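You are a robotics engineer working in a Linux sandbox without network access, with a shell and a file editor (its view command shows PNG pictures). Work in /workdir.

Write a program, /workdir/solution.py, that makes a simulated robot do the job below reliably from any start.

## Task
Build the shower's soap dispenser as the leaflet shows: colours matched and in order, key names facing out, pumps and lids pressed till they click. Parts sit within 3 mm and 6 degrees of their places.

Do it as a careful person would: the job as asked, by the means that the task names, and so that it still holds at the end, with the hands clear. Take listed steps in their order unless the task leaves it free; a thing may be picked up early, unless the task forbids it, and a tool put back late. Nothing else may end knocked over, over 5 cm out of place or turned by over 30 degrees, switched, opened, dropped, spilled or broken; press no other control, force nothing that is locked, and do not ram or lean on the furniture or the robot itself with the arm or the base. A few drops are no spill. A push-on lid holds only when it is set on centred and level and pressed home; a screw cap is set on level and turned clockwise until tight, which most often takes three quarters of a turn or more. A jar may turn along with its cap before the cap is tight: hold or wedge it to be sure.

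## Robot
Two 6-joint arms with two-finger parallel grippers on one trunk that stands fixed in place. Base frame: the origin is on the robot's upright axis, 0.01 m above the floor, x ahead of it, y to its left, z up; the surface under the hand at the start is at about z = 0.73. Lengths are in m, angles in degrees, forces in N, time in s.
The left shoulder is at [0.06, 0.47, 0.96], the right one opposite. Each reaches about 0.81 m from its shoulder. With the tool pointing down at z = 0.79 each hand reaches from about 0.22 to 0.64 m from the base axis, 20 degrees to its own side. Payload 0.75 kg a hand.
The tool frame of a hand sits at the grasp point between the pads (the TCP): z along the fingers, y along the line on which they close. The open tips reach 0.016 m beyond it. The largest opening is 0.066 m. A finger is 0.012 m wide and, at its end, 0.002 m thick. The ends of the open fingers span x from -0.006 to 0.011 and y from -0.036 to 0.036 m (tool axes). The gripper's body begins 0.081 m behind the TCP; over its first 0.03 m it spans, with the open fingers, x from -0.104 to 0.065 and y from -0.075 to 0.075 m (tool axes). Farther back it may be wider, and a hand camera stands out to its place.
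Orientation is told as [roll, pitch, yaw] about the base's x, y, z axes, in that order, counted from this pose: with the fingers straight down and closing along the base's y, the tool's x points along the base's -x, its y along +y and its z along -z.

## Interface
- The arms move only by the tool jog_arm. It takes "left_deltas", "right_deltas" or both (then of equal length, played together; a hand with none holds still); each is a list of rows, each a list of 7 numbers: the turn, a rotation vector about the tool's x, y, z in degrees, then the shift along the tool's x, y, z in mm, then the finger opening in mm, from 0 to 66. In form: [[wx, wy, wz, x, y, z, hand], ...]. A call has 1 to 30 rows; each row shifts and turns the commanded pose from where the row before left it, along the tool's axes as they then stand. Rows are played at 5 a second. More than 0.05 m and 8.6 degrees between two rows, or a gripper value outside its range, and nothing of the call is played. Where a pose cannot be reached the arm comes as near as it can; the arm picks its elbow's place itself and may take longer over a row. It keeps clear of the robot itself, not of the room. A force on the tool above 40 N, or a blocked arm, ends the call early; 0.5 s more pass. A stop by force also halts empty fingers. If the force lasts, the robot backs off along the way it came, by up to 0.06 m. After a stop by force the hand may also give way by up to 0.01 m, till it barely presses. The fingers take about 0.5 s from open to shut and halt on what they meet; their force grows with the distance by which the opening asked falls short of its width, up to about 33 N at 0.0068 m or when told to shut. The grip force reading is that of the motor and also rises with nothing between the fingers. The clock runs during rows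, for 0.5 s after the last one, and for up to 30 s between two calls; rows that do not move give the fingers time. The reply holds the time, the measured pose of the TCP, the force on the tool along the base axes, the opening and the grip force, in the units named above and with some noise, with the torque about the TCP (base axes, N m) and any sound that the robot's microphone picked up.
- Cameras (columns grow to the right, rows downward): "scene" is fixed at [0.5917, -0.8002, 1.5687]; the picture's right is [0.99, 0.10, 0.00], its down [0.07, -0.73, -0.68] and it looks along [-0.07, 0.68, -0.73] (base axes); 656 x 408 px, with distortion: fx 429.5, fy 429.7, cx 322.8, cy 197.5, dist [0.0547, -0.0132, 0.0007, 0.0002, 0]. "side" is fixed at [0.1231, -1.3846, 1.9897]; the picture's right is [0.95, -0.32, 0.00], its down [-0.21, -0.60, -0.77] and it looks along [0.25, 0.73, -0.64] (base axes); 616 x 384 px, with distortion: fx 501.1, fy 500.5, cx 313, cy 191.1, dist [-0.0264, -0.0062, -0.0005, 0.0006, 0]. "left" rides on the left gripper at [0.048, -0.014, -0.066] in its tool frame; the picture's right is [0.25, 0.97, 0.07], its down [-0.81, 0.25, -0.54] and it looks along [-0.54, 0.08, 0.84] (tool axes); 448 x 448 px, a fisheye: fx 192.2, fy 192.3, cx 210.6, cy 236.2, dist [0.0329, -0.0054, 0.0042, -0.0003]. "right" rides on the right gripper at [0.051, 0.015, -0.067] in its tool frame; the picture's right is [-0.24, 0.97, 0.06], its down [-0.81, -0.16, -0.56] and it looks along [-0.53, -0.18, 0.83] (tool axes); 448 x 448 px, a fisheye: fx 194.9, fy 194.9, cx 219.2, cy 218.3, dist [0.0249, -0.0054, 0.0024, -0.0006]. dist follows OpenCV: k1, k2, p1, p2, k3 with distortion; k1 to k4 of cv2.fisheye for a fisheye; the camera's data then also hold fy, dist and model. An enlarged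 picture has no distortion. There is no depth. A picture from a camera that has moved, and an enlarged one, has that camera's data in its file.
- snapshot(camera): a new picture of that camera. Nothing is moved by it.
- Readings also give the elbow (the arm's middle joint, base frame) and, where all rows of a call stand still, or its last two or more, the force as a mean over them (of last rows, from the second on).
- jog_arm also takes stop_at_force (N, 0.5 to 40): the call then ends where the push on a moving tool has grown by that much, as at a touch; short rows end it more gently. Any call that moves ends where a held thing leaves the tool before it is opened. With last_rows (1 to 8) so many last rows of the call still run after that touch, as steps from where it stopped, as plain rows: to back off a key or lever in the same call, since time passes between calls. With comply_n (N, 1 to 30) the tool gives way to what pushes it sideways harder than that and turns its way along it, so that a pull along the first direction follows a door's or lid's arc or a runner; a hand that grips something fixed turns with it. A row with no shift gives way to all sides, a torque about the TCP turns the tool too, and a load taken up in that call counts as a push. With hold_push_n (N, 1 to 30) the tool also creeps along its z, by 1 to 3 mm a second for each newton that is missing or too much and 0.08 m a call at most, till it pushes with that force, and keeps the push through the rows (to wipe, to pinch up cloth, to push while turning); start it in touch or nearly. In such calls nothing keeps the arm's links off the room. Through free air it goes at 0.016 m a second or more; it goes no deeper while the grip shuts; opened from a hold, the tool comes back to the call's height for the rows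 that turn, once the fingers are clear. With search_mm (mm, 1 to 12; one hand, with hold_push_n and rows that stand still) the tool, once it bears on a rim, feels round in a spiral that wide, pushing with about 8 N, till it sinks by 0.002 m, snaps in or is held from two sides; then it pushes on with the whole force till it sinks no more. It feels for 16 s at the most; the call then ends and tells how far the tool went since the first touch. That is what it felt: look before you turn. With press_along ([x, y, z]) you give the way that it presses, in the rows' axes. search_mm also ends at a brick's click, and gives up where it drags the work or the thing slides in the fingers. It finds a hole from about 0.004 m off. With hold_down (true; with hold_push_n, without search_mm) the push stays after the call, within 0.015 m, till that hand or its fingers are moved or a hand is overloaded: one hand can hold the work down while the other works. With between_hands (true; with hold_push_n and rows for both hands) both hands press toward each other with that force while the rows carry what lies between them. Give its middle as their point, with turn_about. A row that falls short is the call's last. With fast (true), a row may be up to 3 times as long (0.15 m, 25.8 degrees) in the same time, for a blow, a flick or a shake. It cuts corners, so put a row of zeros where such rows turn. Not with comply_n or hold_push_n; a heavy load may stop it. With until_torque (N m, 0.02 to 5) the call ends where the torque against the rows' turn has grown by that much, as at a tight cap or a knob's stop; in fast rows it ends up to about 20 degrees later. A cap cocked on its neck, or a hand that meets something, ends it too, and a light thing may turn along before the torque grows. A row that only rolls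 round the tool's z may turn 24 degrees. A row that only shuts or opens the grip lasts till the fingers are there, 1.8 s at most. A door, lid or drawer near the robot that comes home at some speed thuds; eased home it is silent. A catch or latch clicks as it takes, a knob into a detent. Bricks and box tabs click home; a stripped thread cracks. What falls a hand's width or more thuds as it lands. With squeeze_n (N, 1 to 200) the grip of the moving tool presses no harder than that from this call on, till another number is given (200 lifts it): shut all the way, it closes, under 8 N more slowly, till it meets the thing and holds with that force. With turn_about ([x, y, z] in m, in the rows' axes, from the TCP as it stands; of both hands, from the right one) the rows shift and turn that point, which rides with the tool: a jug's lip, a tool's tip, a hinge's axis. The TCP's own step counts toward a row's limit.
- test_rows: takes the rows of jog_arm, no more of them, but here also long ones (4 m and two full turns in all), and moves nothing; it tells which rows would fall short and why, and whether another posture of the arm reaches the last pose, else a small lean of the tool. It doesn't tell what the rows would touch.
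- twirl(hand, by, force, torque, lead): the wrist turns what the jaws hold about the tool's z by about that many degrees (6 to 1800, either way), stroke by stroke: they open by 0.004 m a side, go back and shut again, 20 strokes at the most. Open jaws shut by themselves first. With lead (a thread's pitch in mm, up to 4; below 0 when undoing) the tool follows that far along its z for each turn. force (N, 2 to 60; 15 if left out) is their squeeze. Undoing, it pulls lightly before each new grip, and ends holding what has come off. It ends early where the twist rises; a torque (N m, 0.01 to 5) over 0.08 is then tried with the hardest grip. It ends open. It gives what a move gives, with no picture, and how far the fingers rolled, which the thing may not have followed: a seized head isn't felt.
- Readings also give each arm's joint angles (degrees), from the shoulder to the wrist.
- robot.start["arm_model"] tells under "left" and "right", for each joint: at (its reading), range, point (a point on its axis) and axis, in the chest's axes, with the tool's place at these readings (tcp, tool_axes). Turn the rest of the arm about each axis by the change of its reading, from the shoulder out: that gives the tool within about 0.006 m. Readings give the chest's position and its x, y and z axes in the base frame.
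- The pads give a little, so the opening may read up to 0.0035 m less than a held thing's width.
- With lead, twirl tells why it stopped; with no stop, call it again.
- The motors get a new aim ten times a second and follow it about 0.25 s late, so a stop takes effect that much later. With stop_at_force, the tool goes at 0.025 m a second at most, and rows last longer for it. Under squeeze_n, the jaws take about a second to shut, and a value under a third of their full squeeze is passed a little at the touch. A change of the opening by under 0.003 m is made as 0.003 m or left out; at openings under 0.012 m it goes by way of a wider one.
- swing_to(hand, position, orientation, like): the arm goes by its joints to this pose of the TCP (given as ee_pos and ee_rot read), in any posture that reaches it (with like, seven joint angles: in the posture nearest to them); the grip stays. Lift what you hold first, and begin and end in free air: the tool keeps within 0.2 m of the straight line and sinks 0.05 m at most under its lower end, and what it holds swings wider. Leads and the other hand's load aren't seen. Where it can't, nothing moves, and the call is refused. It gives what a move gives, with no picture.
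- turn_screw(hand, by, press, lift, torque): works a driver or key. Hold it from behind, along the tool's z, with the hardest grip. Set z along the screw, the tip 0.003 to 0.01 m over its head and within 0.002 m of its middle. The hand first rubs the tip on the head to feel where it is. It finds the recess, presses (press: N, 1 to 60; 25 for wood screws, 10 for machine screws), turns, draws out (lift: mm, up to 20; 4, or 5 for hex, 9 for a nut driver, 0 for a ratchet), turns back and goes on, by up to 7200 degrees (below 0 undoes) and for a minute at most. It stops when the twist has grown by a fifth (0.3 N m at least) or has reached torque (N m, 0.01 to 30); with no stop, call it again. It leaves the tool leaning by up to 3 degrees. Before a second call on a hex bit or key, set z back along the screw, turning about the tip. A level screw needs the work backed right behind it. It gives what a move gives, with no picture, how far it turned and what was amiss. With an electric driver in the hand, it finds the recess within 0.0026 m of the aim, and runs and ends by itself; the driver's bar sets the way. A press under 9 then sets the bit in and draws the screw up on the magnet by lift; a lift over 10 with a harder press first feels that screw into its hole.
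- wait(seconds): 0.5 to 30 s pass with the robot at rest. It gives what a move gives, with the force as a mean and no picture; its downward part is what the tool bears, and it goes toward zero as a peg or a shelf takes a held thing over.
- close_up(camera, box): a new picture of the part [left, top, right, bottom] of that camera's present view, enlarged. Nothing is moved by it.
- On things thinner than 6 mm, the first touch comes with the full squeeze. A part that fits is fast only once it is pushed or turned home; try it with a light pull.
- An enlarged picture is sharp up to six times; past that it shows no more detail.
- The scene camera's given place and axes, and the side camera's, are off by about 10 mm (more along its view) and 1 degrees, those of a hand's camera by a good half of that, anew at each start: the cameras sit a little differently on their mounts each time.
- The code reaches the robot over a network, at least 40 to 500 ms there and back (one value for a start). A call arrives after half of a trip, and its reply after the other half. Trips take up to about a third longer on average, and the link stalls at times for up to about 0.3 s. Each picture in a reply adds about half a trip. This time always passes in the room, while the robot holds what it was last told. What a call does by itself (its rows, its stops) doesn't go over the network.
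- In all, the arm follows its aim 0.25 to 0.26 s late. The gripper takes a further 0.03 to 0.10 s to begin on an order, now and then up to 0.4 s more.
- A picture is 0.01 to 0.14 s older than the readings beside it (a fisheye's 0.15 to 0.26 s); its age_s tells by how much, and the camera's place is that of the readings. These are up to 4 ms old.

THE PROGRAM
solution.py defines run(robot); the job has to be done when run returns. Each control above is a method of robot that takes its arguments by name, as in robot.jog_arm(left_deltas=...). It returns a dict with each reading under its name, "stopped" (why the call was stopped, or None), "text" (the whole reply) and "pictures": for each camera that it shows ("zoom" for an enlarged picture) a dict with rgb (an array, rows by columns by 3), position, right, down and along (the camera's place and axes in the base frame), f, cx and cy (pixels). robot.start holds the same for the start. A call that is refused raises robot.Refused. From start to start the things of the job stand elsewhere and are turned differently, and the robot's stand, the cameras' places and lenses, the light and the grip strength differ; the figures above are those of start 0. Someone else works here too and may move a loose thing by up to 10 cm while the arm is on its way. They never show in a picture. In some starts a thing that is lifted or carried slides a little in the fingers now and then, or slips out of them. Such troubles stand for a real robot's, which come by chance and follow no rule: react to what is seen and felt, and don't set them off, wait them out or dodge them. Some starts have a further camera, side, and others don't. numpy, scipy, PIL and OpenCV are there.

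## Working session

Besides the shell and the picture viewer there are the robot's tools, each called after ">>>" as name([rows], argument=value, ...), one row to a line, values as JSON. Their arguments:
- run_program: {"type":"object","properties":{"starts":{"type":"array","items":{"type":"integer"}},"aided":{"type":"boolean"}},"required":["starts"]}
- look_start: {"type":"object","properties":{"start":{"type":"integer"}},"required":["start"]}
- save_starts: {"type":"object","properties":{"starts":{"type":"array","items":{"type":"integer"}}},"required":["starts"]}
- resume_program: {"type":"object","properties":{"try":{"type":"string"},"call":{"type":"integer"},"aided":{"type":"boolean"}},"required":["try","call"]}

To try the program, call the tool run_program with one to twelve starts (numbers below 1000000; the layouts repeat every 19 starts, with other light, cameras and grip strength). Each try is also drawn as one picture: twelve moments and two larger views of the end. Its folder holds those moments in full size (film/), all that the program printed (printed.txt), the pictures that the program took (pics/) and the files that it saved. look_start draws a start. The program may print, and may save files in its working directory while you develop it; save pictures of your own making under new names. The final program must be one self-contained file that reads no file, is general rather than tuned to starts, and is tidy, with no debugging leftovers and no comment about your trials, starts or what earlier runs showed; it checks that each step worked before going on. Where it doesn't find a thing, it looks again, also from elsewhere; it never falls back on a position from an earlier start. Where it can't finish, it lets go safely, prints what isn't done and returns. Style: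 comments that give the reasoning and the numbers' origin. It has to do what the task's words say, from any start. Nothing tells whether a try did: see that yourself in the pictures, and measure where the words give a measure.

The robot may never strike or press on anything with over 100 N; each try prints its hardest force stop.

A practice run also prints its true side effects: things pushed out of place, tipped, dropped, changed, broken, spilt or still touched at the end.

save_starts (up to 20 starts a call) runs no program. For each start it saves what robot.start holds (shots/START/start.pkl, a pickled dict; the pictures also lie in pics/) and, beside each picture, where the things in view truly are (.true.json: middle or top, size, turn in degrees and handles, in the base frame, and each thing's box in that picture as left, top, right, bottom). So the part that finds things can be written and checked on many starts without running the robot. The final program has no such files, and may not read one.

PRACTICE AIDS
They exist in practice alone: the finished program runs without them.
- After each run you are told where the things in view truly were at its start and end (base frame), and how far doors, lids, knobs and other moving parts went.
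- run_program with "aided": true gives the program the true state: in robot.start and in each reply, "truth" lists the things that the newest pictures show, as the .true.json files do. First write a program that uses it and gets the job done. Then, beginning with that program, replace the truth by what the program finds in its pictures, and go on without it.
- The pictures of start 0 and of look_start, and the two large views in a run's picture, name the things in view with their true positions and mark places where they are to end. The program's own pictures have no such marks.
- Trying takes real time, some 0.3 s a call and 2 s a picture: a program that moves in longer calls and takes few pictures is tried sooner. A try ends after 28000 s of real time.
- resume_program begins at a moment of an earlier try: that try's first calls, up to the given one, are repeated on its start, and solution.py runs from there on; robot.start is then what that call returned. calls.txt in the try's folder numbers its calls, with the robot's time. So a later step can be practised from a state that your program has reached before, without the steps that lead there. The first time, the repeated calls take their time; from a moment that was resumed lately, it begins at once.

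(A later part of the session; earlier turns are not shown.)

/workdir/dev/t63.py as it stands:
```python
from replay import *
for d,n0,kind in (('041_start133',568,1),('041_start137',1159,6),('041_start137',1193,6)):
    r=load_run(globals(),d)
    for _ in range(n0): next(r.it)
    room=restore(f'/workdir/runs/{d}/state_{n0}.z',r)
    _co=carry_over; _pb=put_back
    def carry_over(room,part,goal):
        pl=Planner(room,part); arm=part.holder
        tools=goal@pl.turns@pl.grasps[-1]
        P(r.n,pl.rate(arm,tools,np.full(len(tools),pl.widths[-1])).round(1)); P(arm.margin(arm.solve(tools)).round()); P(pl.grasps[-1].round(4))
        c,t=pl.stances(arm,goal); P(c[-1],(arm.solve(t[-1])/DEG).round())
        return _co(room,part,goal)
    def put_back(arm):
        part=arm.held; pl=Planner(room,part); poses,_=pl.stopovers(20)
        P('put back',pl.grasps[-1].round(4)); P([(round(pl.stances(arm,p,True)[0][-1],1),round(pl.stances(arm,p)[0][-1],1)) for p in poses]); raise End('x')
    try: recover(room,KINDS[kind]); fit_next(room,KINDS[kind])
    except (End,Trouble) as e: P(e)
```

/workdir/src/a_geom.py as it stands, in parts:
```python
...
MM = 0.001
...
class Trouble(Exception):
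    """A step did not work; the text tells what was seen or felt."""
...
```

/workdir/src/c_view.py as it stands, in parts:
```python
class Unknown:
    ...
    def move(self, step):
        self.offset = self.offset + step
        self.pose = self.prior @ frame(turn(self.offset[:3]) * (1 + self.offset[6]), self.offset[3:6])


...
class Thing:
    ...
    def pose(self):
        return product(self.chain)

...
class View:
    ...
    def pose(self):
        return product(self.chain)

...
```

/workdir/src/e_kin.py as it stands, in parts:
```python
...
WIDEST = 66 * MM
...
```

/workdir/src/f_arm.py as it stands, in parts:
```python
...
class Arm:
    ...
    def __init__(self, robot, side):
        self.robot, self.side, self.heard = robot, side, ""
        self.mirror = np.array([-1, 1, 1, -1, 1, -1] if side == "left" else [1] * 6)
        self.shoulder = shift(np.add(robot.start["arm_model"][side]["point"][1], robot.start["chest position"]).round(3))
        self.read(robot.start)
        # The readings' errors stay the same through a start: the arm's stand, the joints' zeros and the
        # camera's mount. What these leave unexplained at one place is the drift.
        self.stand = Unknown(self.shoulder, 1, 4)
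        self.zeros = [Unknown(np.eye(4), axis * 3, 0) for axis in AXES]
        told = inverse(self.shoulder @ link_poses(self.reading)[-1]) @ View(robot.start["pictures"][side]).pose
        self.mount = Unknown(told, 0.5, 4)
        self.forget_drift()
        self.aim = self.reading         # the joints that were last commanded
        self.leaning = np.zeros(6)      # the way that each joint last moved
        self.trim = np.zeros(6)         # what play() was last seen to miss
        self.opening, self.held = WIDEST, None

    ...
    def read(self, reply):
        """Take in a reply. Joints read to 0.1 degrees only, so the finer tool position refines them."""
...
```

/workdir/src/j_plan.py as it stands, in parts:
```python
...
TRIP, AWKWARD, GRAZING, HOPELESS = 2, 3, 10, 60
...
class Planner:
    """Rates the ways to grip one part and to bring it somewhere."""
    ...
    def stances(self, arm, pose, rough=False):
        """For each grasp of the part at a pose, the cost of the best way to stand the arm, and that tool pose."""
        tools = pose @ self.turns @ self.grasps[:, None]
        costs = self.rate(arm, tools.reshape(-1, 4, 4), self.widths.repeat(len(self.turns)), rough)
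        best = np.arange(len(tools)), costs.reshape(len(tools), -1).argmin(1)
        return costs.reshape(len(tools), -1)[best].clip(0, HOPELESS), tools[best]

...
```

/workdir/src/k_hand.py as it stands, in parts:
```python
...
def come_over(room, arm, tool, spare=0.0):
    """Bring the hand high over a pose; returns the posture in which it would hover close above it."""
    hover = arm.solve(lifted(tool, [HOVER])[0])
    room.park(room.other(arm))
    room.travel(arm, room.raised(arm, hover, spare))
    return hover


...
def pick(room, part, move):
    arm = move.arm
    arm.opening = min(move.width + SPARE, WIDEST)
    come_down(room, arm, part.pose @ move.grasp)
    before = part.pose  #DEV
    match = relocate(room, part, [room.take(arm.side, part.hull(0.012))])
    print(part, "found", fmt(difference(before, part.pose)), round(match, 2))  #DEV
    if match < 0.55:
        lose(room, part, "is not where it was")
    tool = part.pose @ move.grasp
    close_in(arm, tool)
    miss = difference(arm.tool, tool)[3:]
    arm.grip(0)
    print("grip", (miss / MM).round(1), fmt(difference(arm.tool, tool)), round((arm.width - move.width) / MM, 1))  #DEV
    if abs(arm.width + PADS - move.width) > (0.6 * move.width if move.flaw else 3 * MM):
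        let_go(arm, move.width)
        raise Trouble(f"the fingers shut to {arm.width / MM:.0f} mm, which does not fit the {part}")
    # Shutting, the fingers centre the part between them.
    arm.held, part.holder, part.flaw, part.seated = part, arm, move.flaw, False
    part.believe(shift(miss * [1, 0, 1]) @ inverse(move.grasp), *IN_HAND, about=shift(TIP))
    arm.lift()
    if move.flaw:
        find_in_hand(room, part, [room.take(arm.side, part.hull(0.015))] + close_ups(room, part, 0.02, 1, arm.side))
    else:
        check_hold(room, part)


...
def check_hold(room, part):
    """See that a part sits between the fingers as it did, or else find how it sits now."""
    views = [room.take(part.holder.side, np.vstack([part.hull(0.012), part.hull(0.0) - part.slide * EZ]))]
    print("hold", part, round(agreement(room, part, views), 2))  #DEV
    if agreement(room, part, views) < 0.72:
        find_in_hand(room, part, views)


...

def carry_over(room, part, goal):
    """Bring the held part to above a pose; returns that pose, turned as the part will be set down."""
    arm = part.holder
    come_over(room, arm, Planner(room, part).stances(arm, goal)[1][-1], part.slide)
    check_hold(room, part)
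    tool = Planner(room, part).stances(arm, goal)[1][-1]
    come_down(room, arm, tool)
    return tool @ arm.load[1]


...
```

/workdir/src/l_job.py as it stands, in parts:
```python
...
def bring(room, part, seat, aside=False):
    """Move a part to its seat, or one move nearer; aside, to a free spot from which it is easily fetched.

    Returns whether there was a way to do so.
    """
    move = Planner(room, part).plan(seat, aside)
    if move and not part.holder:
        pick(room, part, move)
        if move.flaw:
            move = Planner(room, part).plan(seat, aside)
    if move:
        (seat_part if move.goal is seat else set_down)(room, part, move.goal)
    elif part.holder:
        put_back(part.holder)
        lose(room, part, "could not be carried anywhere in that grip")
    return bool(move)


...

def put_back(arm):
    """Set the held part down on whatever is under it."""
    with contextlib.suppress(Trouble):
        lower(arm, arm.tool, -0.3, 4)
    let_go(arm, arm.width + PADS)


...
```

```bash
cd /workdir; cat src/e_kin.py src/d_parts.py; cat dev/go.sh dev/x5.py dev/x6.py dev/mk.sh dev/o.sh; cat dev/wrap.py
```

```text
# ---------------------------------------------------------------- the arms' geometry
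# Waist, shoulder, elbow, forearm roll, wrist, tool roll: each joint's axis and the link that follows
# it along z, from robot.start["arm_model"]. Shoulder and elbow read CRANK off these straight links.
AXES = (EZ, EY, EY, EZ, EY, EZ)
LINKS = (0, 0.30586, 0.3, 0, 0, 0.19975)
CRANK = np.array([0, 11.23, -11.23, 0, 0, 0]) * DEG
UPPER_ENDS = np.array([174.9, 69.9, 177.9, 174.9, 125.9, 174.9]) * DEG + CRANK


def link_poses(joints):
    """The pose of each link's far end, seen from the shoulder; the last one is the tool's."""
    poses = [np.eye(4)]
    for axis, length, angles in zip(AXES, LINKS, np.moveaxis(joints, -1, 0)):
        poses.append(poses[-1] @ spin(axis, angles) @ frame(place=EZ * length))
    return poses[1:]


def joints_for(tools):
    """Joint angles for tool poses, with the elbow up; out of reach the elbow comes out straight."""
    _, upper, fore, _, _, hand = LINKS
    x, y, z = np.moveaxis(carry(tools, -hand * EZ), -1, 0)
    elbow = np.arccos(np.clip((x * x + y * y + z * z - upper ** 2 - fore ** 2) / (2 * upper * fore), -1, 1))
    waist = np.arctan2(y, x)
    shoulder = np.arctan2(np.hypot(x, y), z) - np.arctan2(fore * np.sin(elbow), upper + fore * np.cos(elbow))
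    rest = spin(EY, -shoulder - elbow) @ spin(EZ, -waist) @ tools
    return np.stack([waist, shoulder, elbow, np.arctan2(rest[..., 1, 2], rest[..., 0, 2]),
                     np.arccos(rest[..., 2, 2].clip(-1, 1)), np.arctan2(rest[..., 2, 1], -rest[..., 2, 0])], axis=-1)


def jacobian(joints, point=np.zeros(3)):
    """How the tool turns (rows 0 to 2) and a point of it moves (rows 3 to 5) with each joint."""
    poses = link_poses(joints)
    axes = [pose[:3, :3] @ axis for pose, axis in zip(poses, AXES)]
    pivots = [np.zeros(3)] + [pose[:3, 3] for pose in poses[:-1]]
    return np.hstack([axes, np.cross(axes, carry(poses[-1], point) - pivots)]).T


def finger_balls():
    """A finger: a triangle that tapers to its tip; y counts from the gripping face (mm, from outlines)."""
    stations = np.array([(-81, -20, 20, 8, 28), (-50, -25, 26, 8, 27), (-20, -16, 18, 4, 19), (0, -9, 13, 0, 9),
                         (16, -3, 8, 0, 3)])
    balls = []
    for z in (-72, -58, -45, -32, -21, -12, -5, 1, 6, 9.5, 12.5, 14.5):
        left, right, inner, outer = (np.interp(z, stations[:, 0], column) for column in stations.T[1:])
        half = (outer - inner) / 2
        balls.append(fill((left, inner, z - half), (right, outer, z + half)))
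    return np.vstack(balls) * MM


FINGER = finger_balls()
# Rail, motor, the block on top of the hand with its bracket, and the wrist, in the tool frame (mm).
HAND = np.vstack([fill((-40, -76, -108), (33, 76, -80)), fill((-40, -26, -150), (28, 26, -104)),
                  fill((-114, -23, -139), (-64, 23, -94), 14), fill((-70, -16, -137), (-36, 16, -108)),
                  fill((-28, -28, -228), (28, 28, -135))]) * MM
LIMB = fill((-32, -32, -330), (32, 32, 0)) * MM
TIP = np.array([2.5, 0, 16]) * MM       # the middle between the fingertips
WIDEST = 66 * MM
PADS = 1.6 * MM                         # a grip reads this much under the width of what it holds


# ---------------------------------------------------------------- the dispenser's parts
# Sizes in mm, measured in enlarged pictures. All parts share one scale, which is found at the start.
# Each part's frame is under its middle as it sits in the dispenser: x to the right, y to the back, z up.
DECK, PITCH = 49.6, 76.26


def base_shape():
    shape = Shape(5).box((-138, -59.1, 0), (138, 43, 5.7), 1.9).box((-128.8, 28.5, 5.7), (128.8, 34.2, 69), 1.9)
    shape.box((-128.8, -51.9, 35.2), (128.8, 28.5, DECK)).box((-128.8, -33, 5.7), (128.8, 28.5, 37))
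    shape.line((-128.8, 28.5, DECK), (-128.8, -51.9, DECK), (128.8, -51.9, DECK), (128.8, 28.5, DECK))
    shape.line((-128.8, -51.9, 35.2), (128.8, -51.9, 35.2))
    for x in (-PITCH, 0, PITCH):
        slot = [(x - 19.2, -46.4, DECK), (x + 19.2, -46.4, DECK), (x + 19.2, -30.7, DECK), (x - 19.2, -30.7, DECK)]
        shape.rings((12.5, DECK), x=x).line(*slot, slot[0])
    for x in (-120.1, 120.1):
        shape.cone((6.5, DECK), (6.5, 182.2), x=x).cone((3.75, 182.2), (3.75, 198.3), x=x)
        shape.cone((3.75, 198.3), (2.3, 201.3), x=x).rings((6.5, 182.2), (2.3, 201.3), x=x)
    return shape


def leaflet_shape():
    """The card, upright and facing -y; the solid takes in the flap that props it."""
    shape = Shape(12).box((-207, 0.5, 0), (207, 250, 298))
    return shape.line((-207, 0, 0), (207, 0, 0), (207, 0, 298), (-207, 0, 298), (-207, 0, 0))


def turned(spacing, *sections):
    """A turned part from its sections, each a run of (radius, z) corners."""
    shape = Shape(spacing)
    for section in sections:
        for low, high in zip(section, section[1:]):
            shape.cone(low, high)
    return shape


def part_shapes():
    pump = turned(2.5, [(11.1, 0), (12.4, 1.3), (12.4, 17)], [(19.05, 17), (19.05, 37.1), (18.2, 38)],
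                  [(13.3, 38), (13.3, 49.5)])
    pump.rings((11.1, 0), (12.4, 1.3), (12.4, 17), (19.05, 17), (19.05, 22.7), (19.05, 26.6), (19.05, 37.1),
               (18.2, 38), (13.3, 38), (13.3, 49.5), (8.9, 49.5))
    valve = turned(2, [(7.3, 0), (7.3, 9.3)], [(11.4, 9.3), (11.4, 11.2)], [(6.4, 11.2), (6.4, 22), (4.7, 24.5)])
    valve.rings((7.2, 0), (11.4, 9.3), (11.4, 11.2), (6.4, 11.2), (4.7, 24.5))
    key = Shape(2.5).box((-23.8, -9.55, 9.8), (23.8, 9.55, 37.8), 2.85).box((-19.15, -7.3, 0), (19.15, 7.3, 11), 0)
    tank = turned(4, [(24.8, 0), (24.8, 90.6)])
    tank.rings((13.6, 0), (22.4, 90.6), *[(24.8, z) for z in (0, 11.4, 32.1, 51.2, 70.3, 90.6)])
    strainer = turned(3, [(17.1, 0), (20.4, 21)], [(24.3, 21), (24.3, 23.85)], [(6.1, 23.85), (6.1, 35.3), (5.1, 36.7)])
    strainer.rings((17.1, 0), (24.3, 21), (24.3, 23.85), (19.4, 23.85), (6.1, 35.3), (5.1, 36.7))
    lid = turned(3, [(27.9, 0), (27.9, 27.7), (26.8, 28.8)]).rings((25.2, 0), (27.9, 0), (27.9, 27.7), (26.8, 28.8))
    bar = Shape(5).box((-108, -9.7, 0), (108, 9.7, 13.4), 0.7)
    for x in (-120.1, 120.1):
        bar.cone((12.9, 0), (12.9, 13.4), x=x).rings((12.9, 0), (12.9, 13.4), (4.5, 0), (4.5, 13.4), x=x)
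    return dict(pump=pump, valve=valve, key=key, tank=tank, strainer=strainer, lid=lid, bar=bar)


SOAPS = ("green", "orange", "purple")


@dataclasses.dataclass(eq=False)
class Kind:
    name: str
    colours: tuple
    on: str             # what carries it
    seat: tuple         # y and z of its place on the base
    entry: float        # how far above its place it meets the narrow part of its seat
    clear: float        # how far above its place it is free of its seat
    holds: list         # where to grip: height, width, axis of closing, and how far short of the fingertips
    tumbles: tuple      # the turns about its x, in degrees, in which it can lie on a table; the usual one first
    repeats: int = 10   # the turn about its z, in degrees, that leaves it the same
    press: tuple = ()   # where the fingertips push it till it clicks, given like a hold

    @property
    def round(self):
        return self.repeats < 180


# In the order of the leaflet's steps.
KINDS = (
    Kind("pump", ("grey",), "base", (0, 33.1), 17, 17, [(29, 38.1, EY, 8), (24.75, 49.5, EZ, 13)], (90, 0, 180),
         press=(38, 26.6, EY, -3)),
    Kind("valve", ("blue",), "pump", (0, 73.3), 9.3, 9.3, [(19, 12.8, EY, 5.5)], (0, 66, 118)),
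    Kind("key", SOAPS, "base", (-38.55, 40), 9.6, 9.6, [(26, 18.9, EY, 11), (26, 47.6, EX, 11)], (0, 90, 180, 270), 360),
    Kind("tank", SOAPS, "pump", (0, 71.4), 11.5, 26, [(68, 49.6, EY, 14)], (0, 90)),
    Kind("strainer", ("grey",), "tank", (0, 140.7), 10, 21, [(31.7, 12.2, EY, 5), (11, 37.6, EY, 6)], (0, 71, 146)),
    Kind("lid", SOAPS, "tank", (0, 152), 12.5, 25, [(17, 55.8, EY, 12)], (0, 90, 180), press=(28.8, 34, EY, -4)),
    Kind("bar", ("grey",), "base", (0, 182.2), 19, 19, [(9, 19.4, EY, 4)], (0, 90), 180))


class Part(Thing):
    flaw = 0.0      # above zero while it is held in a grip that only serves for carrying

    def __init__(self, kind, colour, shape, pose):
        super().__init__(shape, pose)
        self.kind, self.colour, self.seated, self.views = kind, colour, False, []

    @property
    def turnable(self):
        """Whether a turn about the upright would show."""
        return not self.kind.round or abs(self.pose[2, 2]) < 0.98

    @property
    def slide(self):
        """How far it can slide down between the fingers and still be held."""
        return min(self.radius / 2, 0.03)

    def __str__(self):
        return f"{self.colour} {self.kind.name}"


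def resting_poses(kind, shape, tumbles, step):
    """The part lying with its middle over a table's origin, in these tumbles and turned in steps of degrees."""
    poses = []
    for tumble in tumbles:
        pose = spin(EX, tumble * DEG) @ shift(-shape.bounds.mean(0))
        outermost = shape.points if kind.round else np.array(list(itertools.product(*shape.bounds.T)))
        yaws = np.arange(0, 360 if tumble % 180 else 1 if kind.round else 180, step)    # till its outline repeats
        poses.extend(spin(EZ, yaws * DEG) @ rise(-carry(pose, outermost)[:, 2].min()) @ pose)
    return np.array(poses)
#!/bin/bash
echo /workdir/runs/$1/state_$2.z > /workdir/dev/state.txt; ls /workdir/runs/$1/state_$2.z; /workdir/dev/mk.sh ${3:-dev/x5.py}
def _init(room,robot):
    r=restore(open('/workdir/dev/state.txt').read().strip(),robot)
    for arm in r.arms.values(): arm.heard=""
    room.lost=[]; room.__dict__.update(r.__dict__); room.shapes={k:s.scaled(room.scale) for k,s in part_shapes().items()}
Room.__init__=_init
def survey(room): pass
def _init(room,robot):
    r=restore(open('/workdir/dev/state.txt').read().strip(),robot)
    for arm in r.arms.values(): arm.heard=""
    room.lost=[]; room.__dict__.update(r.__dict__); room.shapes={k:s.scaled(room.scale) for k,s in part_shapes().items()}
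Room.__init__=_init
def survey(room): pass
_fit_next=fit_next
def fit_next(room,kind):
    _fit_next(room,kind); keep(room,room.robot); raise room.robot.Refused("test over")
#!/bin/bash
# mk.sh [extra run file]: dev build
cd /workdir; cat src/*.py $1 dev/wrap.py > solution.py; python3 -m pyflakes solution.py 2>/dev/null | grep -v redefinition; python3 -c "import ast;ast.parse(open('solution.py').read())"
#!/bin/bash
# o.sh run a b : out.txt lines of those calls
awk -v a=$2 -v b=$3 '$1>=a && $1<=b' /workdir/runs/$1/out.txt | sed 's/  */ /g; s/\[ /[/g; s/ \]/]/g' | cut -c1-${4:-170}


# ---- dev wrapper
import pickle as _pk, time as _tm, traceback as _tb, io as _io, zlib as _zl
np.set_printoptions(suppress=True, linewidth=200, legacy='1.25')
class _Rec:
    def __init__(s, robot):
        s._r = robot; s.start = robot.start; s.Refused = robot.Refused; s._f = open('log.pkl', 'wb'); s._put('start', {}, robot.start); s.n = 0; s.wall = 0; s.truth = robot.start.get('truth'); s.clock = 0
    def _put(s, name, kw, r):
        if isinstance(r, dict):
            r = dict(r); r['pictures'] = {c: dict(p, rgb=cv2.imencode('.png', np.ascontiguousarray(p['rgb']), [cv2.IMWRITE_PNG_COMPRESSION, 1])[1]) for c, p in r.get('pictures', {}).items()}
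        _pk.dump((name, kw, r), s._f); s._f.flush()
    def __getattr__(s, name):
        def call(**kw):
            t = _tm.time(); s.n += 1
            try: r = getattr(s._r, name)(**kw)
            except s.Refused as e:
                s._put(name, kw, str(e)); print('REFUSED', name, e); raise
            s.wall += _tm.time() - t; s._put(name, kw, r); s.truth = r.get('truth') or s.truth; s.clock = r.get('clock', s.clock)
            return r
        return call
def keep(obj, robot, tag=''):
    class P(_pk.Pickler):
        def persistent_id(s, o):
            if o is robot: return 'robot'
            if isinstance(o, Kind): return 'kind ' + o.name
            if isinstance(o, type) and globals().get(o.__name__) is o and o.__module__ == Kind.__module__: return 'class ' + o.__name__
    f = _io.BytesIO(); P(f).dump((obj, robot.start, robot.n)); open('state_%d%s.z' % (robot.n, tag), 'wb').write(_zl.compress(f.getvalue(), 1))
def restore(path, robot):
    class U(_pk.Unpickler):
        def persistent_load(s, k):
            if k == 'robot': return robot
            a, b = k.split()
            return next(x for x in KINDS if x.name == b) if a == 'kind' else globals()[b]
    obj, robot.start, robot.n = U(_io.BytesIO(_zl.decompress(open(path, 'rb').read()))).load()
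    return obj
def show(name,views,ss):
    ims=[]
    for v in views:
        im=v.rgb.copy()
        for s in ss:
            if s.view is v:
                s.search(4); e,w=s.misfit(0)
                for p,k in zip(s.pixels,w): cv2.circle(im,tuple(int(x) for x in np.round(p*16)),16,(0,255,0) if k>.2 else (255,0,0),-1,cv2.LINE_AA,4)
        ims.append(cv2.resize(im,(int(im.shape[1]*448/im.shape[0]),448)))
    cv2.imwrite('d%04d_%s.jpg'%(_rec.n,name),np.hstack(ims)[...,::-1])
def fmt(d): return (d[:6]/np.repeat([DEG,MM],3)).round(1)
_run = run
def run(robot):
    global _rec
    _rec = r = _Rec(robot); t = _tm.time()
    try: _run(r)
    finally:
        import resource
        print('calls', r.n, 'wall %.0f in calls %.0f cpu %.0f clock %.0f MB %d' % (_tm.time() - t, r.wall, _tm.process_time(), r.clock, resource.getrusage(0).ru_maxrss / 1000))
import builtins as _b
_out = open('out.txt', 'w')
def print(*a, **k):
    _b.print(_rec.n, *a, **k, file=_out, flush=True)
    if a and str(a[0]).startswith(('calls', 'Not done', 'Done', '!')): _b.print(*a, **k)
```

```bash
cd /workdir/dev; timeout 550 python3 t63.py 2>&1 | cut -c1-220 | head -80
```

```text
582 [inf inf inf inf inf inf inf inf inf inf inf inf inf inf inf inf inf inf inf inf inf inf inf inf inf inf inf inf inf inf inf inf inf inf inf inf]
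[-11. -11. -11. -11. -11. -11. -11. -11. -11. -11. -11. -11. -11.  -6.   4.   7.   7.   6.   1. -11. -11. -11. -11. -11. -11. -11. -11. -11. -11. -11. -11. -11. -11. -11. -11. -11.]
[[-0.8104  0.5338  0.2416 -0.0018]
 [ 0.5023  0.8452 -0.1826  0.0017]
 [-0.3016 -0.0266 -0.9531  0.0303]
 [ 0.      0.      0.      1.    ]]
60.0 [ 47.  84.   0.  -7. 111. 153.]
the right arm cannot go straight on from here
1177 [inf inf]
[-6. 14.]
[[ 0.9857 -0.0044 -0.1686  0.0002]
 [ 0.0061 -0.9981  0.0617 -0.0008]
 [-0.1685 -0.0618 -0.9838  0.0211]
 [ 0.      0.      0.      1.    ]]
60.0 [ -44.   72.    5.   10.  106. -124.]
the grey bar does not show clearly between the fingers
put back [[-0.5542 -0.1427 -0.8201  0.0453]
 [-0.0764  0.9898 -0.1206  0.002 ]
 [ 0.8289 -0.0042 -0.5594  0.0154]
 [ 0.      0.      0.      1.    ]]
[(2.4, 60.0), (1.0, 60.0), (0.6, 60.0), (1.1, 60.0), (0.9, 60.0), (1.3, 60.0), (60.0, 60.0), (1.0, 60.0), (60.0, 60.0), (2.2, 60.0), (0.8, 60.0), (0.8, 60.0), (0.9, 60.0), (1.3, 60.0), (1.0, 60.0), (2.1, 60.0), (1.7, 60.
x
```

```bash
cd /workdir; cp -r src dev/src_bak4; cat dev/ed.py; python3 - <<'E'
import re
def sub(p,a,b):
    s=open(p).read(); assert s.count(a)==1,(p,a,s.count(a)); open(p,'w').write(s.replace(a,b))
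sub('src/k_hand.py','''def carry_over(room, part, goal):
    """Bring the held part to above a pose; returns that pose, turned as the part will be set down."""
    arm = part.holder
    come_over(room, arm, Planner(room, part).stances(arm, goal)[1][-1], part.slide)
    check_hold(room, part)
    tool = Planner(room, part).stances(arm, goal)[1][-1]
''','''def stance_for(room, part, goal):
    """The best tool pose that brings the held part to a pose."""
    costs, tools = Planner(room, part).stances(part.holder, goal)
    if costs[-1] == HOPELESS:
        raise Trouble(f"the {part} has shifted in the fingers, so that its place is out of reach")
    return tools[-1]


def carry_over(room, part, goal):
    """Bring the held part to above a pose; returns that pose, turned as the part will be set down."""
    arm = part.holder
    come_over(room, arm, stance_for(room, part, goal), part.slide)
    check_hold(room, part)
    tool = stance_for(room, part, goal)
''')
sub('src/k_hand.py','''        raise Trouble(f"the fingers shut to {arm.width / MM:.0f} mm, which does not fit the {part}")
    # Shutting, the fingers centre the part between them.
    arm.held, part.holder, part.flaw, part.seated = part, arm, move.flaw, False
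''','''        raise Trouble(f"the fingers did not shut to the width of the {part}")
    arm.held, arm.picked_at, part.holder, part.flaw, part.seated = part, tool, arm, move.flaw, False
    # Shutting, the fingers centre the part between them.
''')
sub('src/f_arm.py','self.opening, self.held = WIDEST, None','self.opening, self.held, self.picked_at = WIDEST, None, None')
sub('src/l_job.py','''def put_back(arm):
    """Set the held part down on whatever is under it."""
    with contextlib.suppress(Trouble):
''','''def put_back(room, arm):
    """Set the held part down by touch, however it sits: where it came from, or else on what is under it."""
    with contextlib.suppress(Trouble):
        come_over(room, arm, arm.picked_at)
    with contextlib.suppress(Trouble):
''')
sub('src/l_job.py','put_back(part.holder)','put_back(room, part.holder)')
E
dev/go.sh 041_start137 1159 dev/x5.py
```

```text
def sub(f,a,b):
    f='/workdir/'+f; s=open(f).read(); assert s.count(a)==1,(f,a,s.count(a)); open(f,'w').write(s.replace(a,b))
def span(f,a,b,new):
    """replace from the start of a to the start of b (None: the end)"""
    f='/workdir/'+f; s=open(f).read(); assert s.count(a)==1,(f,a,s.count(a)); i=s.index(a); j=s.index(b,i+1) if b else len(s); open(f,'w').write(s[:i]+new+s[j:])
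/workdir/runs/041_start137/state_1159.z
```

>>> resume_program(try="041_start137", call=1159)

```text
start 137: the program ran to its end; ended at 2318 s after 56 calls; force stops 0; side effects: none; picture: runs/042_start137/film.png
truly, at the start (base frame, m): check valve middle [0.579, -0.364, 0.748], turned -167.0 degrees; green push key middle [0.684, 0.327, 0.754], turned 129.0 degrees; green soap tank middle [0.446, 0.347, 0.78], turned -147.0 degrees; filling strainer middle [0.777, 0.461, 0.754], turned 7.0 degrees; check valve middle [0.413, 0.126, 0.748], turned 73.0 degrees; orange push key middle [0.469, -0.075, 0.754], turned -40.0 degrees; orange soap tank middle [0.477, 0.56, 0.78], turned 76.0 degrees; filling strainer middle [0.408, -0.245, 0.754], turned -12.0 degrees; check valve middle [0.689, 0.543, 0.748], turned 62.0 degrees; purple push key middle [0.566, -0.053, 0.754], turned 137.0 degrees; purple soap tank middle [0.615, 0.045, 0.78], turned 160.0 degrees; filling strainer middle [0.622, -0.138, 0.754], turned 132.0 degrees; lock bar middle [0.321, 0.074, 0.742], turned -102.0 degrees; soap pump middle [0.577, 0.325, 0.754], turned -39.0 degrees; green tank lid middle [0.504, 0.385, 0.75], turned -99.0 degrees; soap pump middle [0.41, -0.324, 0.754], turned -174.0 degrees
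truly, at the end (base frame, m): check valve middle [0.511, 0.179, 0.818], turned -32.0 degrees; green push key middle [0.473, 0.184, 0.793], turned -97.0 degrees; green soap tank middle [0.51, 0.18, 0.848], turned 166.0 degrees; filling strainer middle [0.501, 0.106, 0.889], turned -59.0 degrees; orange push key middle [0.464, 0.111, 0.793], turned -97.0 degrees; orange soap tank middle [0.502, 0.106, 0.848], turned -1.0 degrees; filling strainer middle [0.51, 0.18, 0.889], turned -18.0 degrees; check valve middle [0.492, 0.033, 0.818], turned 5.0 degrees; purple push key middle [0.455, 0.038, 0.793], turned -98.0 degrees; purple soap tank middle [0.492, 0.033, 0.848], turned 134.0 degrees; filling strainer middle [0.492, 0.033, 0.889], turned 177.0 degrees; lock bar middle [0.502, 0.106, 0.918], turned -97.0 degrees; soap pump middle [0.511, 0.18, 0.791], turned -167.0 degrees; green tank lid middle [0.51, 0.18, 0.897], turned -145.0 degrees; soap pump middle [0.492, 0.033, 0.791], turned 173.0 degrees; orange tank lid middle [0.502, 0.106, 0.897], turned -11.0 degrees
Done: the dispenser is built.
calls 1215 wall 71 in calls 65 cpu 8 clock 2318 MB 176
```

```bash
cd /workdir; dev/o.sh 042_start137 1159 1215 | grep -v lower | head -30; echo; dev/o.sh 041_start137 1159 1200 | grep -v lower | head -30
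```

```text
1159 plan grey bar 2.5 moves 1 left grip 35 [0.1 0.4]
1168 grey bar found [0.7 -1. -0. -4. 1.1 0.4] 0.77
1177 grip [0.3 -0.6 0.2] [-0. 0.1 0.2 -0. -0.5 0.2] 0.8
1179 hold grey bar 0.8
1183 hold grey bar 0.77
1190 look [14.2 1.5 -0.8 3.1 -0.6 39.4] moved [13.9 -1.5 -1.7 3.7 0. 3.6] [0.67, 0.68] 0.82
1190 best fit grey bar [0.59 0.6 0.57 0.59 0.45 0.59 0.6] [8.4 -0.1 0. 0. 0.7 0.3]
1193 look [-4.7 1.7 -0.9 0.9 2.6 24.7] moved [-4.8 -2. 1. 0.7 -0.5 -2.1] [0.69, 0.44] 0.84
1193 best fit grey bar [0.75 0.77 0.77 0.77 0.76 0.53 0.61] [-16.3 -2. 1. 0.2 -1. 1.7]
1200 over [0.2 -0.3 -0.2 -0.5 0.8 19.9]
1209 look [1.5 -0.2 0.1 -0.4 -0.3 0.2] moved [0.4 1.5 0.1 0.5 -0.5 0.2] [0.78, 0.73] 0.82
1209 sits grey bar [1.5 -0.2 0.1 -0.4 -0.3 0.2]
1209 Done: the dispenser is built.
1215 calls 1215 wall 71 in calls 65 cpu 8 clock 2318 MB 176

1159 look [-0.3 0. 0. -0.3 0.1 0.1] moved [-0.2 0.2 0. -0. 0.3 0.1] [0.91, 0.89] 0.89
1159 sits green lid [-0.3 0. 0. -0.3 0.1 0.1]
1159 plan grey bar 2.5 moves 1 left grip 35 [0.1 0.4]
1168 grey bar found [0.6 -1. -0. -6.2 1.1 0.1] 0.74
1175 grip [-0. -0.3 0.5] [-0.3 0. -0.1 -0.3 -0.2 0.5] 0.8
1177 hold grey bar 0.7
1177 best fit grey bar [0.77 0.79 0.76 0.77 0.76 0.74 0.75] [-3.5 0.3 0.3 -0.6 -0.5 0.3]
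1181 hold grey bar 0.74
1188 look [-16.5 1.4 0.7 -9.8 -14.5 36.2] moved [-16.3 -1.2 2.6 -2.4 2.5 3.9] [0.68, 0.37] 0.84
1188 best fit grey bar [0.49 0.45 0.47 0.4 0.48 0.44 0.45] [-7.8 -0.1 -0.1 6.5 -0.3 0.3]
1188 ! Setback: the grey bar does not show clearly between the fingers 1188
1193 ! Setback: the grey bar could not be carried anywhere in that grip 1193
```

```bash
cd /workdir; ls runs/042_start137/*.jpg; cat dev/v5.py; cd dev; python3 v5.py 042_start137 b137 448 'd1190_*' 'd1193_*'; cd ..; for r in runs/041_start1* runs/037_start1*; do echo $r; awk '/plan grey bar/{f=1} f' $r/out.txt | grep -E 'hold|look|best' | sed 's/  */ /g; s/\[ /[/g; s/ \]/]/g' | cut -c1-130; done | head -150
```

```text
runs/042_start137/d1168_loose.jpg
runs/042_start137/d1190_best.jpg
runs/042_start137/d1190_look.jpg
runs/042_start137/d1193_best.jpg
runs/042_start137/d1193_look.jpg
runs/042_start137/d1209_look.jpg
# v5.py run out [width] patterns... : pack debug pictures
import sys,glob,cv2,numpy as np
d,out,h=sys.argv[1:4]; h=int(h); fs=sorted({f for p in sys.argv[4:] for f in glob.glob(f'/workdir/runs/{d}/d*{p}*.[jp][pn]g')})
rows=[[]]; W=1800
for f in fs:
    im=cv2.imread(f); im=cv2.resize(im,(im.shape[1]*h//im.shape[0],h),interpolation=cv2.INTER_AREA)[:,:W].copy(); cv2.putText(im,f.split('/')[-1][1:-4],(3,14),0,.5,(0,255,255),1)
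    if sum(i.shape[1] for i in rows[-1])+im.shape[1]>W: rows.append([])
    rows[-1].append(im)
rows=[np.hstack(r) for r in rows if r]; W=max(r.shape[1] for r in rows)
cv2.imwrite(f'/workdir/pics/{out}.png',np.vstack([np.pad(r,((0,0),(0,W-r.shape[1]),(0,0))) for r in rows])); print(len(fs),len(rows))
runs/041_start128
173 best fit grey bar [0.83 0.62 0.62 0.59 0.81 0.82 0.62] [6.7 0.4 0.2 0.5 0.6 0.]
177 hold grey bar 0.82
208 hold grey pump 0.87
211 hold grey pump 0.9
239 hold grey pump 0.88
243 hold grey pump 0.85
250 look [0.3 -0.2 0. 0.5 0.1 52.8] moved [0.1 0.2 0.2 0.1 0.1 -0.1] [0.83, 0.86] 0.83
254 look [0.2 0.2 -0. -0.3 0.3 21.4] moved [0.1 0.2 0.2 0.2 0. -0.2] [0.82, 0.84] 0.77
271 look [0.2 -0.2 -0. 0.5 -0.7 19.6] moved [0.2 0.1 0.3 0.1 0. -0.2] [0.83, 0.81] 0.79
294 look [-0.6 0.2 -0. 0. -0.1 0.6] moved [0.3 -0.5 0. -0.2 -0. 0.6] [0.9] 0.82
310 hold grey pump 0.89
313 hold grey pump 0.88
338 hold grey pump 0.89
342 hold grey pump 0.87
353 look [0.4 0.5 -0. -0.7 0.3 43.8] moved [0.1 0.1 -0.1 0.3 0. 0.4] [0.83, 0.83] 0.9
356 look [-0.1 0. 0. -0.7 -0.9 20.8] moved [0.1 0.1 -0.1 0.4 0.1 0.3] [0.83, 0.86] 0.94
372 look [0.4 0.3 -0. -0. 0.5 -0.] moved [-0.3 0.3 0. -0.3 0.1 -0.] [0.84, 0.81] 0.93
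391 hold grey pump 0.88
396 hold grey pump 0.87
407 look [0.1 0.3 0. -0.9 -0.1 44.9] moved [0. -0.2 -0.1 -0.1 0. 0.2] [0.78, 0.85] 0.91
410 look [-0.2 0.1 0. -1.2 -0.6 21.1] moved [0.1 -0.5 -0.2 -0.3 -0. 0.2] [0.82, 0.84] 0.9
427 look [0.3 0.2 -0. -0.2 0.4 0.1] moved [-0.2 0.3 0. -0.2 -0.1 0.1] [0.8, 0.86] 0.87
463 hold blue valve 0.81
466 hold blue valve 0.75
473 look [0.5 0.3 0. -0.5 0.3 44.] moved [-0.5 0.3 0.2 0. 0. 1.2] [0.71, 0.7] 0.91
476 look [-0.1 0.1 -0. -0.5 -0.5 13.9] moved [-0.3 0.3 0.1 0.1 0. 1.] [0.75, 0.73] 0.91
484 look [0. 0.2 -0. 0.3 -0.1 0.] moved [0.2 0.1 0. 0.2 -0.3 0.] [0.81, 0.63] 0.9
554 hold blue valve 0.05
554 best fit blue valve [0.15 0.59 0.61 0.59 0.61 0.63 0.63] [-17.2 -4.7 -5.2 1.2 -9.5 -3.7]
558 hold blue valve 0.63
558 best fit blue valve [0.59 0.43 0.37 0.43 0.38 0.37 0.41] [-0.9 -0.7 0. 0.2 -0.3 0.1]
606 hold blue valve 0.21
606 best fit blue valve [0.25 0.73 0.74 0.75 0.74 0.75 0.77] [-17.7 -4.1 1.9 1.5 -6.3 -3.]
609 hold blue valve 0.72
643 hold blue valve 0.7
643 best fit blue valve [0.63 0.61 0.54 0.57 0.6 0.66 0.6] [-0.6 -0.2 1.5 0.2 -0.8 -0.9]
647 hold blue valve 0.69
647 best fit blue valve [0.69 0.49 0.46 0.49 0.59 0.61 0.46] [0.2 0.7 -0. -0.1 0. -0.]
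654 look [-0.5 0.3 0. -2. -0.3 43.9] moved [-0. 0.9 -0. -0.5 0.4 0.7] [0.68, 0.67] 0.87
658 look [0. -0.3 0. 0.6 1.2 13.4] moved [0.1 1.2 0. -0.4 0.4 0.5] [0.68, 0.64] 0.85
667 look [-0.5 0.1 0. 0.4 -0.2 0.] moved [0.4 -0.3 0. -0.4 0.2 0.] [0.79, 0.66] 0.89
683 hold blue valve 0.4
683 best fit blue valve [0.71 0.68 0.64 0.69 0.71 0.68 0.69] [-0.7 -0. -4.7 0.7 -1.7 -0.6]
686 hold blue valve 0.76
694 look [0.9 0.3 -0. -1.2 -0.7 43.9] moved [-0.2 1. 0. -0.3 0.1 0.7] [0.79, 0.75] 0.91
697 look [0.3 0.1 0. -0.2 0.6 13.4] moved [-0.4 1.1 0.1 -0.1 0.1 0.3] [0.75, 0.79] 0.92
706 look [0.4 0.4 -0. 0.1 0.5 0.1] moved [0.1 0.5 0. -0. 0.5 0.1] [0.82, 0.71] 0.92
723 hold green key 0.86
727 hold green key 0.88
750 hold green key 0.85
753 hold green key 0.87
763 look [-0.3 -1. -0.6 1.1 -0.1 45.3] moved [1. -0. -0.3 -0.8 0.6 0.6] [0.84, 0.84] 0.88
767 look [0.4 0.5 0.4 -0.2 -0.2 13.6] moved [0.3 -0.7 -0.3 -0.6 0.4 -0.] [0.84, 0.79] 0.84
781 look [-0.3 0.5 -0.5 -0.5 -0.5 0.7] moved [0.5 0.4 -0.5 -0.5 0.3 0.7] [0.85, 0.85] 0.86
797 hold purple key 0.88
801 hold purple key 0.87
811 look [-0.1 -0.1 -0.1 -0.4 0.1 43.8] moved [0.2 0.2 -0.1 -0.6 0.3 0.3] [0.87, 0.82] 0.91
814 look [-0.2 0.3 0.2 -0.3 0.1 14.2] moved [0.1 0. -0.2 -0.6 0.3 0.2] [0.86, 0.8] 0.9
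823 look [-0.2 0.2 0. -0. -0.4 0.9] moved [0.2 0.3 0. -0.3 -0.1 0.9] [0.82, 0.8] 0.89
842 hold orange key 0.87
846 hold orange key 0.87
855 look [-0.4 -0.2 -0. 1.2 0. 45.1] moved [0.1 0.3 -0.1 -0.1 0.1 -0.1] [0.87, 0.85] 0.87
858 look [0.1 0.4 0.1 -0.5 0.8 14.9] moved [-0.5 0.5 -0.5 -0.3 0.4 0.6] [0.87, 0.79] 0.89
868 look [2.2 0.2 0.3 0. 0.8 0.7] moved [0.5 -2.1 0.3 0.1 -0.1 0.7] [0.83, 0.86] 0.9
883 hold purple tank 0.92
887 hold purple tank 0.91
894 look [-0.4 0.6 0. -1.3 -0.8 45.1] moved [0.4 0. 1.1 -0.4 0.1 -0.2] [0.92, 0.85] 0.79
897 look [0.1 0.1 0. -0.1 0.9 30.1] moved [0.3 0. -0.1 -0.4 0.2 -0.1] [0.89, 0.88] 0.81
910 look [-0.4 0.2 -0. -0.5 0.2 0.2] moved [-0.2 0.4 0. 0. 0.6 0.2] [0.89, 0.81] 0.86
924 hold green tank 0.92
928 hold green tank 0.89
935 look [-0.5 -0.4 0. 0.4 -0.8 45.6] moved [-0. -0.3 -1.8 0. 0.1 -0.8] [0.91, 0.87] 0.85
938 look [0. -0.2 0. -0.3 -0.1 29.6] moved [-0.1 -0.3 -2.2 0. 0.1 -0.8] [0.9, 0.84] 0.83
954 look [-0.3 -0.2 0. -0.1 -0.3 0.2] moved [-0.3 0.3 0. -0.1 0.2 0.2] [0.91, 0.84] 0.91
972 hold orange tank 0.94
975 hold orange tank 0.91
982 look [-0.5 0. -0. -0.4 -0.8 46.4] moved [0.4 0.3 -0. 0.2 0.1 0.1] [0.91, 0.85] 0.86
985 look [-0.2 -0.1 0. -0.1 0.4 30.3] moved [0.3 0.3 -0.1 0.1 0.1 0.1] [0.92, 0.87] 0.85
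997 look [-0.6 0. 0. -0.1 -0. 0.1] moved [-0.1 0.6 0. 0.4 0.2 0.1] [0.91, 0.85] 0.92
1012 hold grey strainer 0.87
1016 hold grey strainer 0.83
1023 look [-0.9 0.1 0. -1. -2.2 42.1] moved [0.1 0.4 -0.1 -0.3 -0. 0.4] [0.83, 0.81] 0.89
1026 look [0.2 -0. -0. 0.4 -0.4 25.3] moved [0.1 0.1 -0.2 -0.3 -0. 0.2] [0.81, 0.78] 0.91
1040 look [0. -0.1 0. 0.6 1.3 -0.] moved [-0. -0.1 0. 1.3 -0.5 -0.] [0.86, 0.76] 0.93
1055 hold grey strainer 0.82
1058 hold grey strainer 0.79
1111 hold grey strainer 0.83
1115 hold grey strainer 0.84
1122 look [-0.1 -0.2 -0. 0.1 -0.4 46.2] moved [-0. -0.2 -0. -0.5 0.1 -0.7] [0.75, 0.84] 0.9
1125 look [-0.2 -0.2 0. -0. -0.2 25.4] moved [0.1 -0.3 -0. -0.4 0.1 -0.8] [0.78, 0.83] 0.9
1134 look [0.1 0. 0. -0.6 -0.4 -0.] moved [0.1 0. 0. -0.5 -0.5 -0.] [0.89, 0.82] 0.92
1149 hold grey strainer 0.82
1152 hold grey strainer 0.85
1159 look [-0.1 0.1 -0. -1. 0.5 44.7] moved [-0. -0.3 0. 0. 0. 0.] [0.8, 0.82] 0.89
1162 look [0.4 0.2 0. 0.5 -0.3 25.3] moved [-0.1 -0.1 0. 0. 0. 0.2] [0.82, 0.82] 0.9
1177 look [0. -0.1 -0. 0.4 -0.8 -0.1] moved [0. -0.1 0. 0. -1. -0.1] [0.85, 0.84] 0.94
1194 hold purple lid 0.89
1197 hold purple lid 0.88
1205 look [-0.3 0. -0. -0.4 1.1 46.3] moved [0.2 -0.2 -0.2 -0.4 0.1 -0.1] [0.83, 0.86] 0.91
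1208 look [-0. -0.2 -0. 0.6 0.7 28.3] moved [0.2 -0.2 -0.1 -0.4 0.1 -0.2] [0.85, 0.89] 0.91
1222 look [-0.1 0.1 0. -0.2 0.6 0.2] moved [-0.1 0.1 0. -0.1 -0.2 0.2] [0.94, 0.89] 0.91
1237 hold green lid 0.86
1240 hold green lid 0.8
1270 hold green lid 0.85
1273 hold green lid 0.9
1280 look [-0.4 -0.1 0. -1.1 -0. 46.1] moved [-0. -0.2 1.8 0.1 0.1 -0.4] [0.88, 0.83] 0.89
1283 look [0. -0.3 0. 1.1 0.1 29.9] moved [-0. -0.1 2.3 0.2 0.1 -0.5] [0.9, 0.79] 0.88
1296 look [-0. 0.2 0. 0.1 -0.5 0.1] moved [-0.1 0.2 0. 0.3 -0.5 0.1] [0.92, 0.9] 0.86
1311 hold orange lid 0.43
1311 best fit orange lid [0.89 0.91 0.9 0.91 0.91 0.9 0.91] [-0.1 -0.4 0.8 1.9 -0.2 2.2]
1314 hold orange lid 0.89
1321 look [-0. 0.2 0. -0.7 0.2 43.9] moved [-0. -0. 0. -0. 0. 0.1] [0.83, 0.87] 0.85
1324 look [0.2 0. -0. -0.2 0.3 30.3] moved [-0.1 -0.1 0. -0.1 0. 0.1] [0.77, 0.88] 0.88
1337 look [-0. 0. 0. -0.3 0.7 0.1] moved [0. 0. 0. -0.1 0.1 0.1] [0.9, 0.91] 0.93
1355 hold grey bar 0.74
1359 hold grey bar 0.78
1367 look [6.1 0.9 0.2 0.2 -0.9 43.] moved [6.1 -0.8 -0.1 0.4 0.6 1.8] [0.73, 0.44] 0.8
1367 best fit grey bar [0.69 0.69 0.7 0.68 0.65 0.65 0.62] [16. -0.6 0.7 -3.6 -0.2 -3.5]
1371 look [-17.9 0.6 -1.2 4.6 2.6 25.7] moved [-17.9 -0.7 0.5 4. -3.2 -2.7] [0.8, 0.67] 0.82
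1393 look [0.6 0. -0. 0.7 -0.4 -0.3] moved [-0.1 0.6 -0. 0.4 0.7 -0.3] [0.78, 0.74] 0.78
runs/041_start129
1219 hold grey bar 0.78
1222 hold grey bar 0.75
1229 look [2. 0.9 -0.4 1.4 0.7 45.6] moved [2.1 -0.8 0.6 1.5 -0. -0.5] [0.76, 0.74] 0.84
1232 look [-2.1 -0.1 -0.2 -0.6 -0.1 23.7] moved [0.1 -0.8 0.4 0.8 -0.3 -0.1] [0.74, 0.75] 0.85
1246 look [-1.1 -0.1 0.4 0.4 -1.9 -0.9] moved [0. -1.1 0.4 1.8 0.2 -0.9] [0.76, 0.74] 0.84
runs/041_start130
1117 hold grey bar 0.71
1117 best fit grey bar [0.75 0.77 0.75 0.75 0.75 0.74 0.74] [-1. 0.3 0.5 0.6 -0.9 0.]
1121 hold grey bar 0.74
1128 look [0.4 -0.2 -0. -0.2 -0.4 42.6] moved [0.7 0.2 0.3 -0.1 -0.4 -0.2] [0.77, 0.8] 0.85
1131 look [0.4 0.2 0. -0.3 -0.5 22.1] moved [1.1 0.1 0.5 -0. -0.4 -0.] [0.79, 0.78] 0.87
1142 look [0.7 -0. -0.1 -0.7 0.5 -0.2] moved [-0.2 -0.7 -0.1 0.6 0.6 -0.2] [0.79, 0.76] 0.85
runs/041_start131
1208 hold grey bar 0.79
1211 hold grey bar 0.71
1211 best fit grey bar [0.66 0.64 0.71 0.7 0.38 0.7 0.68] [-0.2 -0.1 0.3 -0.5 0.1 1.4]
1218 look [-0.2 0.8 -0.2 1.6 -1.3 41.7] moved [0. -1. 0.5 0.7 1.4 2.7] [0.72, 0.78] 0.85
1221 look [-0.2 -0.3 0.1 0.4 -0.3 22.4] moved [-0.1 -1. 0.5 1.1 1.5 3.] [0.75, 0.75] 0.87
1250 look [0.8 -0.1 0.2 -0. -1.3 -0.6] moved [0.2 0.8 0.2 1.4 -0.1 -0.6] [0.72, 0.8] 0.84
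runs/041_start132
1268 hold grey bar 0.78
1272 hold grey bar 0.76
1279 look [-0.3 1.3 -0.2 0.3 -2.6 41.4] moved [-0.1 -1.3 0.5 -0.3 2. 2.8] [0.8, 0.5] 0.81
1279 best fit grey bar [0.79 0.79 0.77 0.76 0.67 0.79 0.68] [22.9 -0.7 0.5 -0.5 0.3 -4.5]
1283 look [-18.6 -1.7 1.2 1.5 3.3 26.2] moved [-18.7 1.5 -0.7 -0.1 -3.9 -3.3] [0.58, 0.68] 0.82
1305 look [-1.4 -0.1 0.1 1. -1. -0.8] moved [-0.1 -1.4 0.1 1. 0.9 -0.8] [0.76, 0.71] 0.79
runs/041_start133
791 hold grey bar 0.81Traceback (most recent call last):
  File "/workdir/dev/v5.py", line 9, in <module>
    rows=[np.hstack(r) for r in rows if r]; W=max(r.shape[1] for r in rows)
                                              ~~~^^^^^^^^^^^^^^^^^^^^^^^^^^
ValueError: max() iterable argument is empty
```

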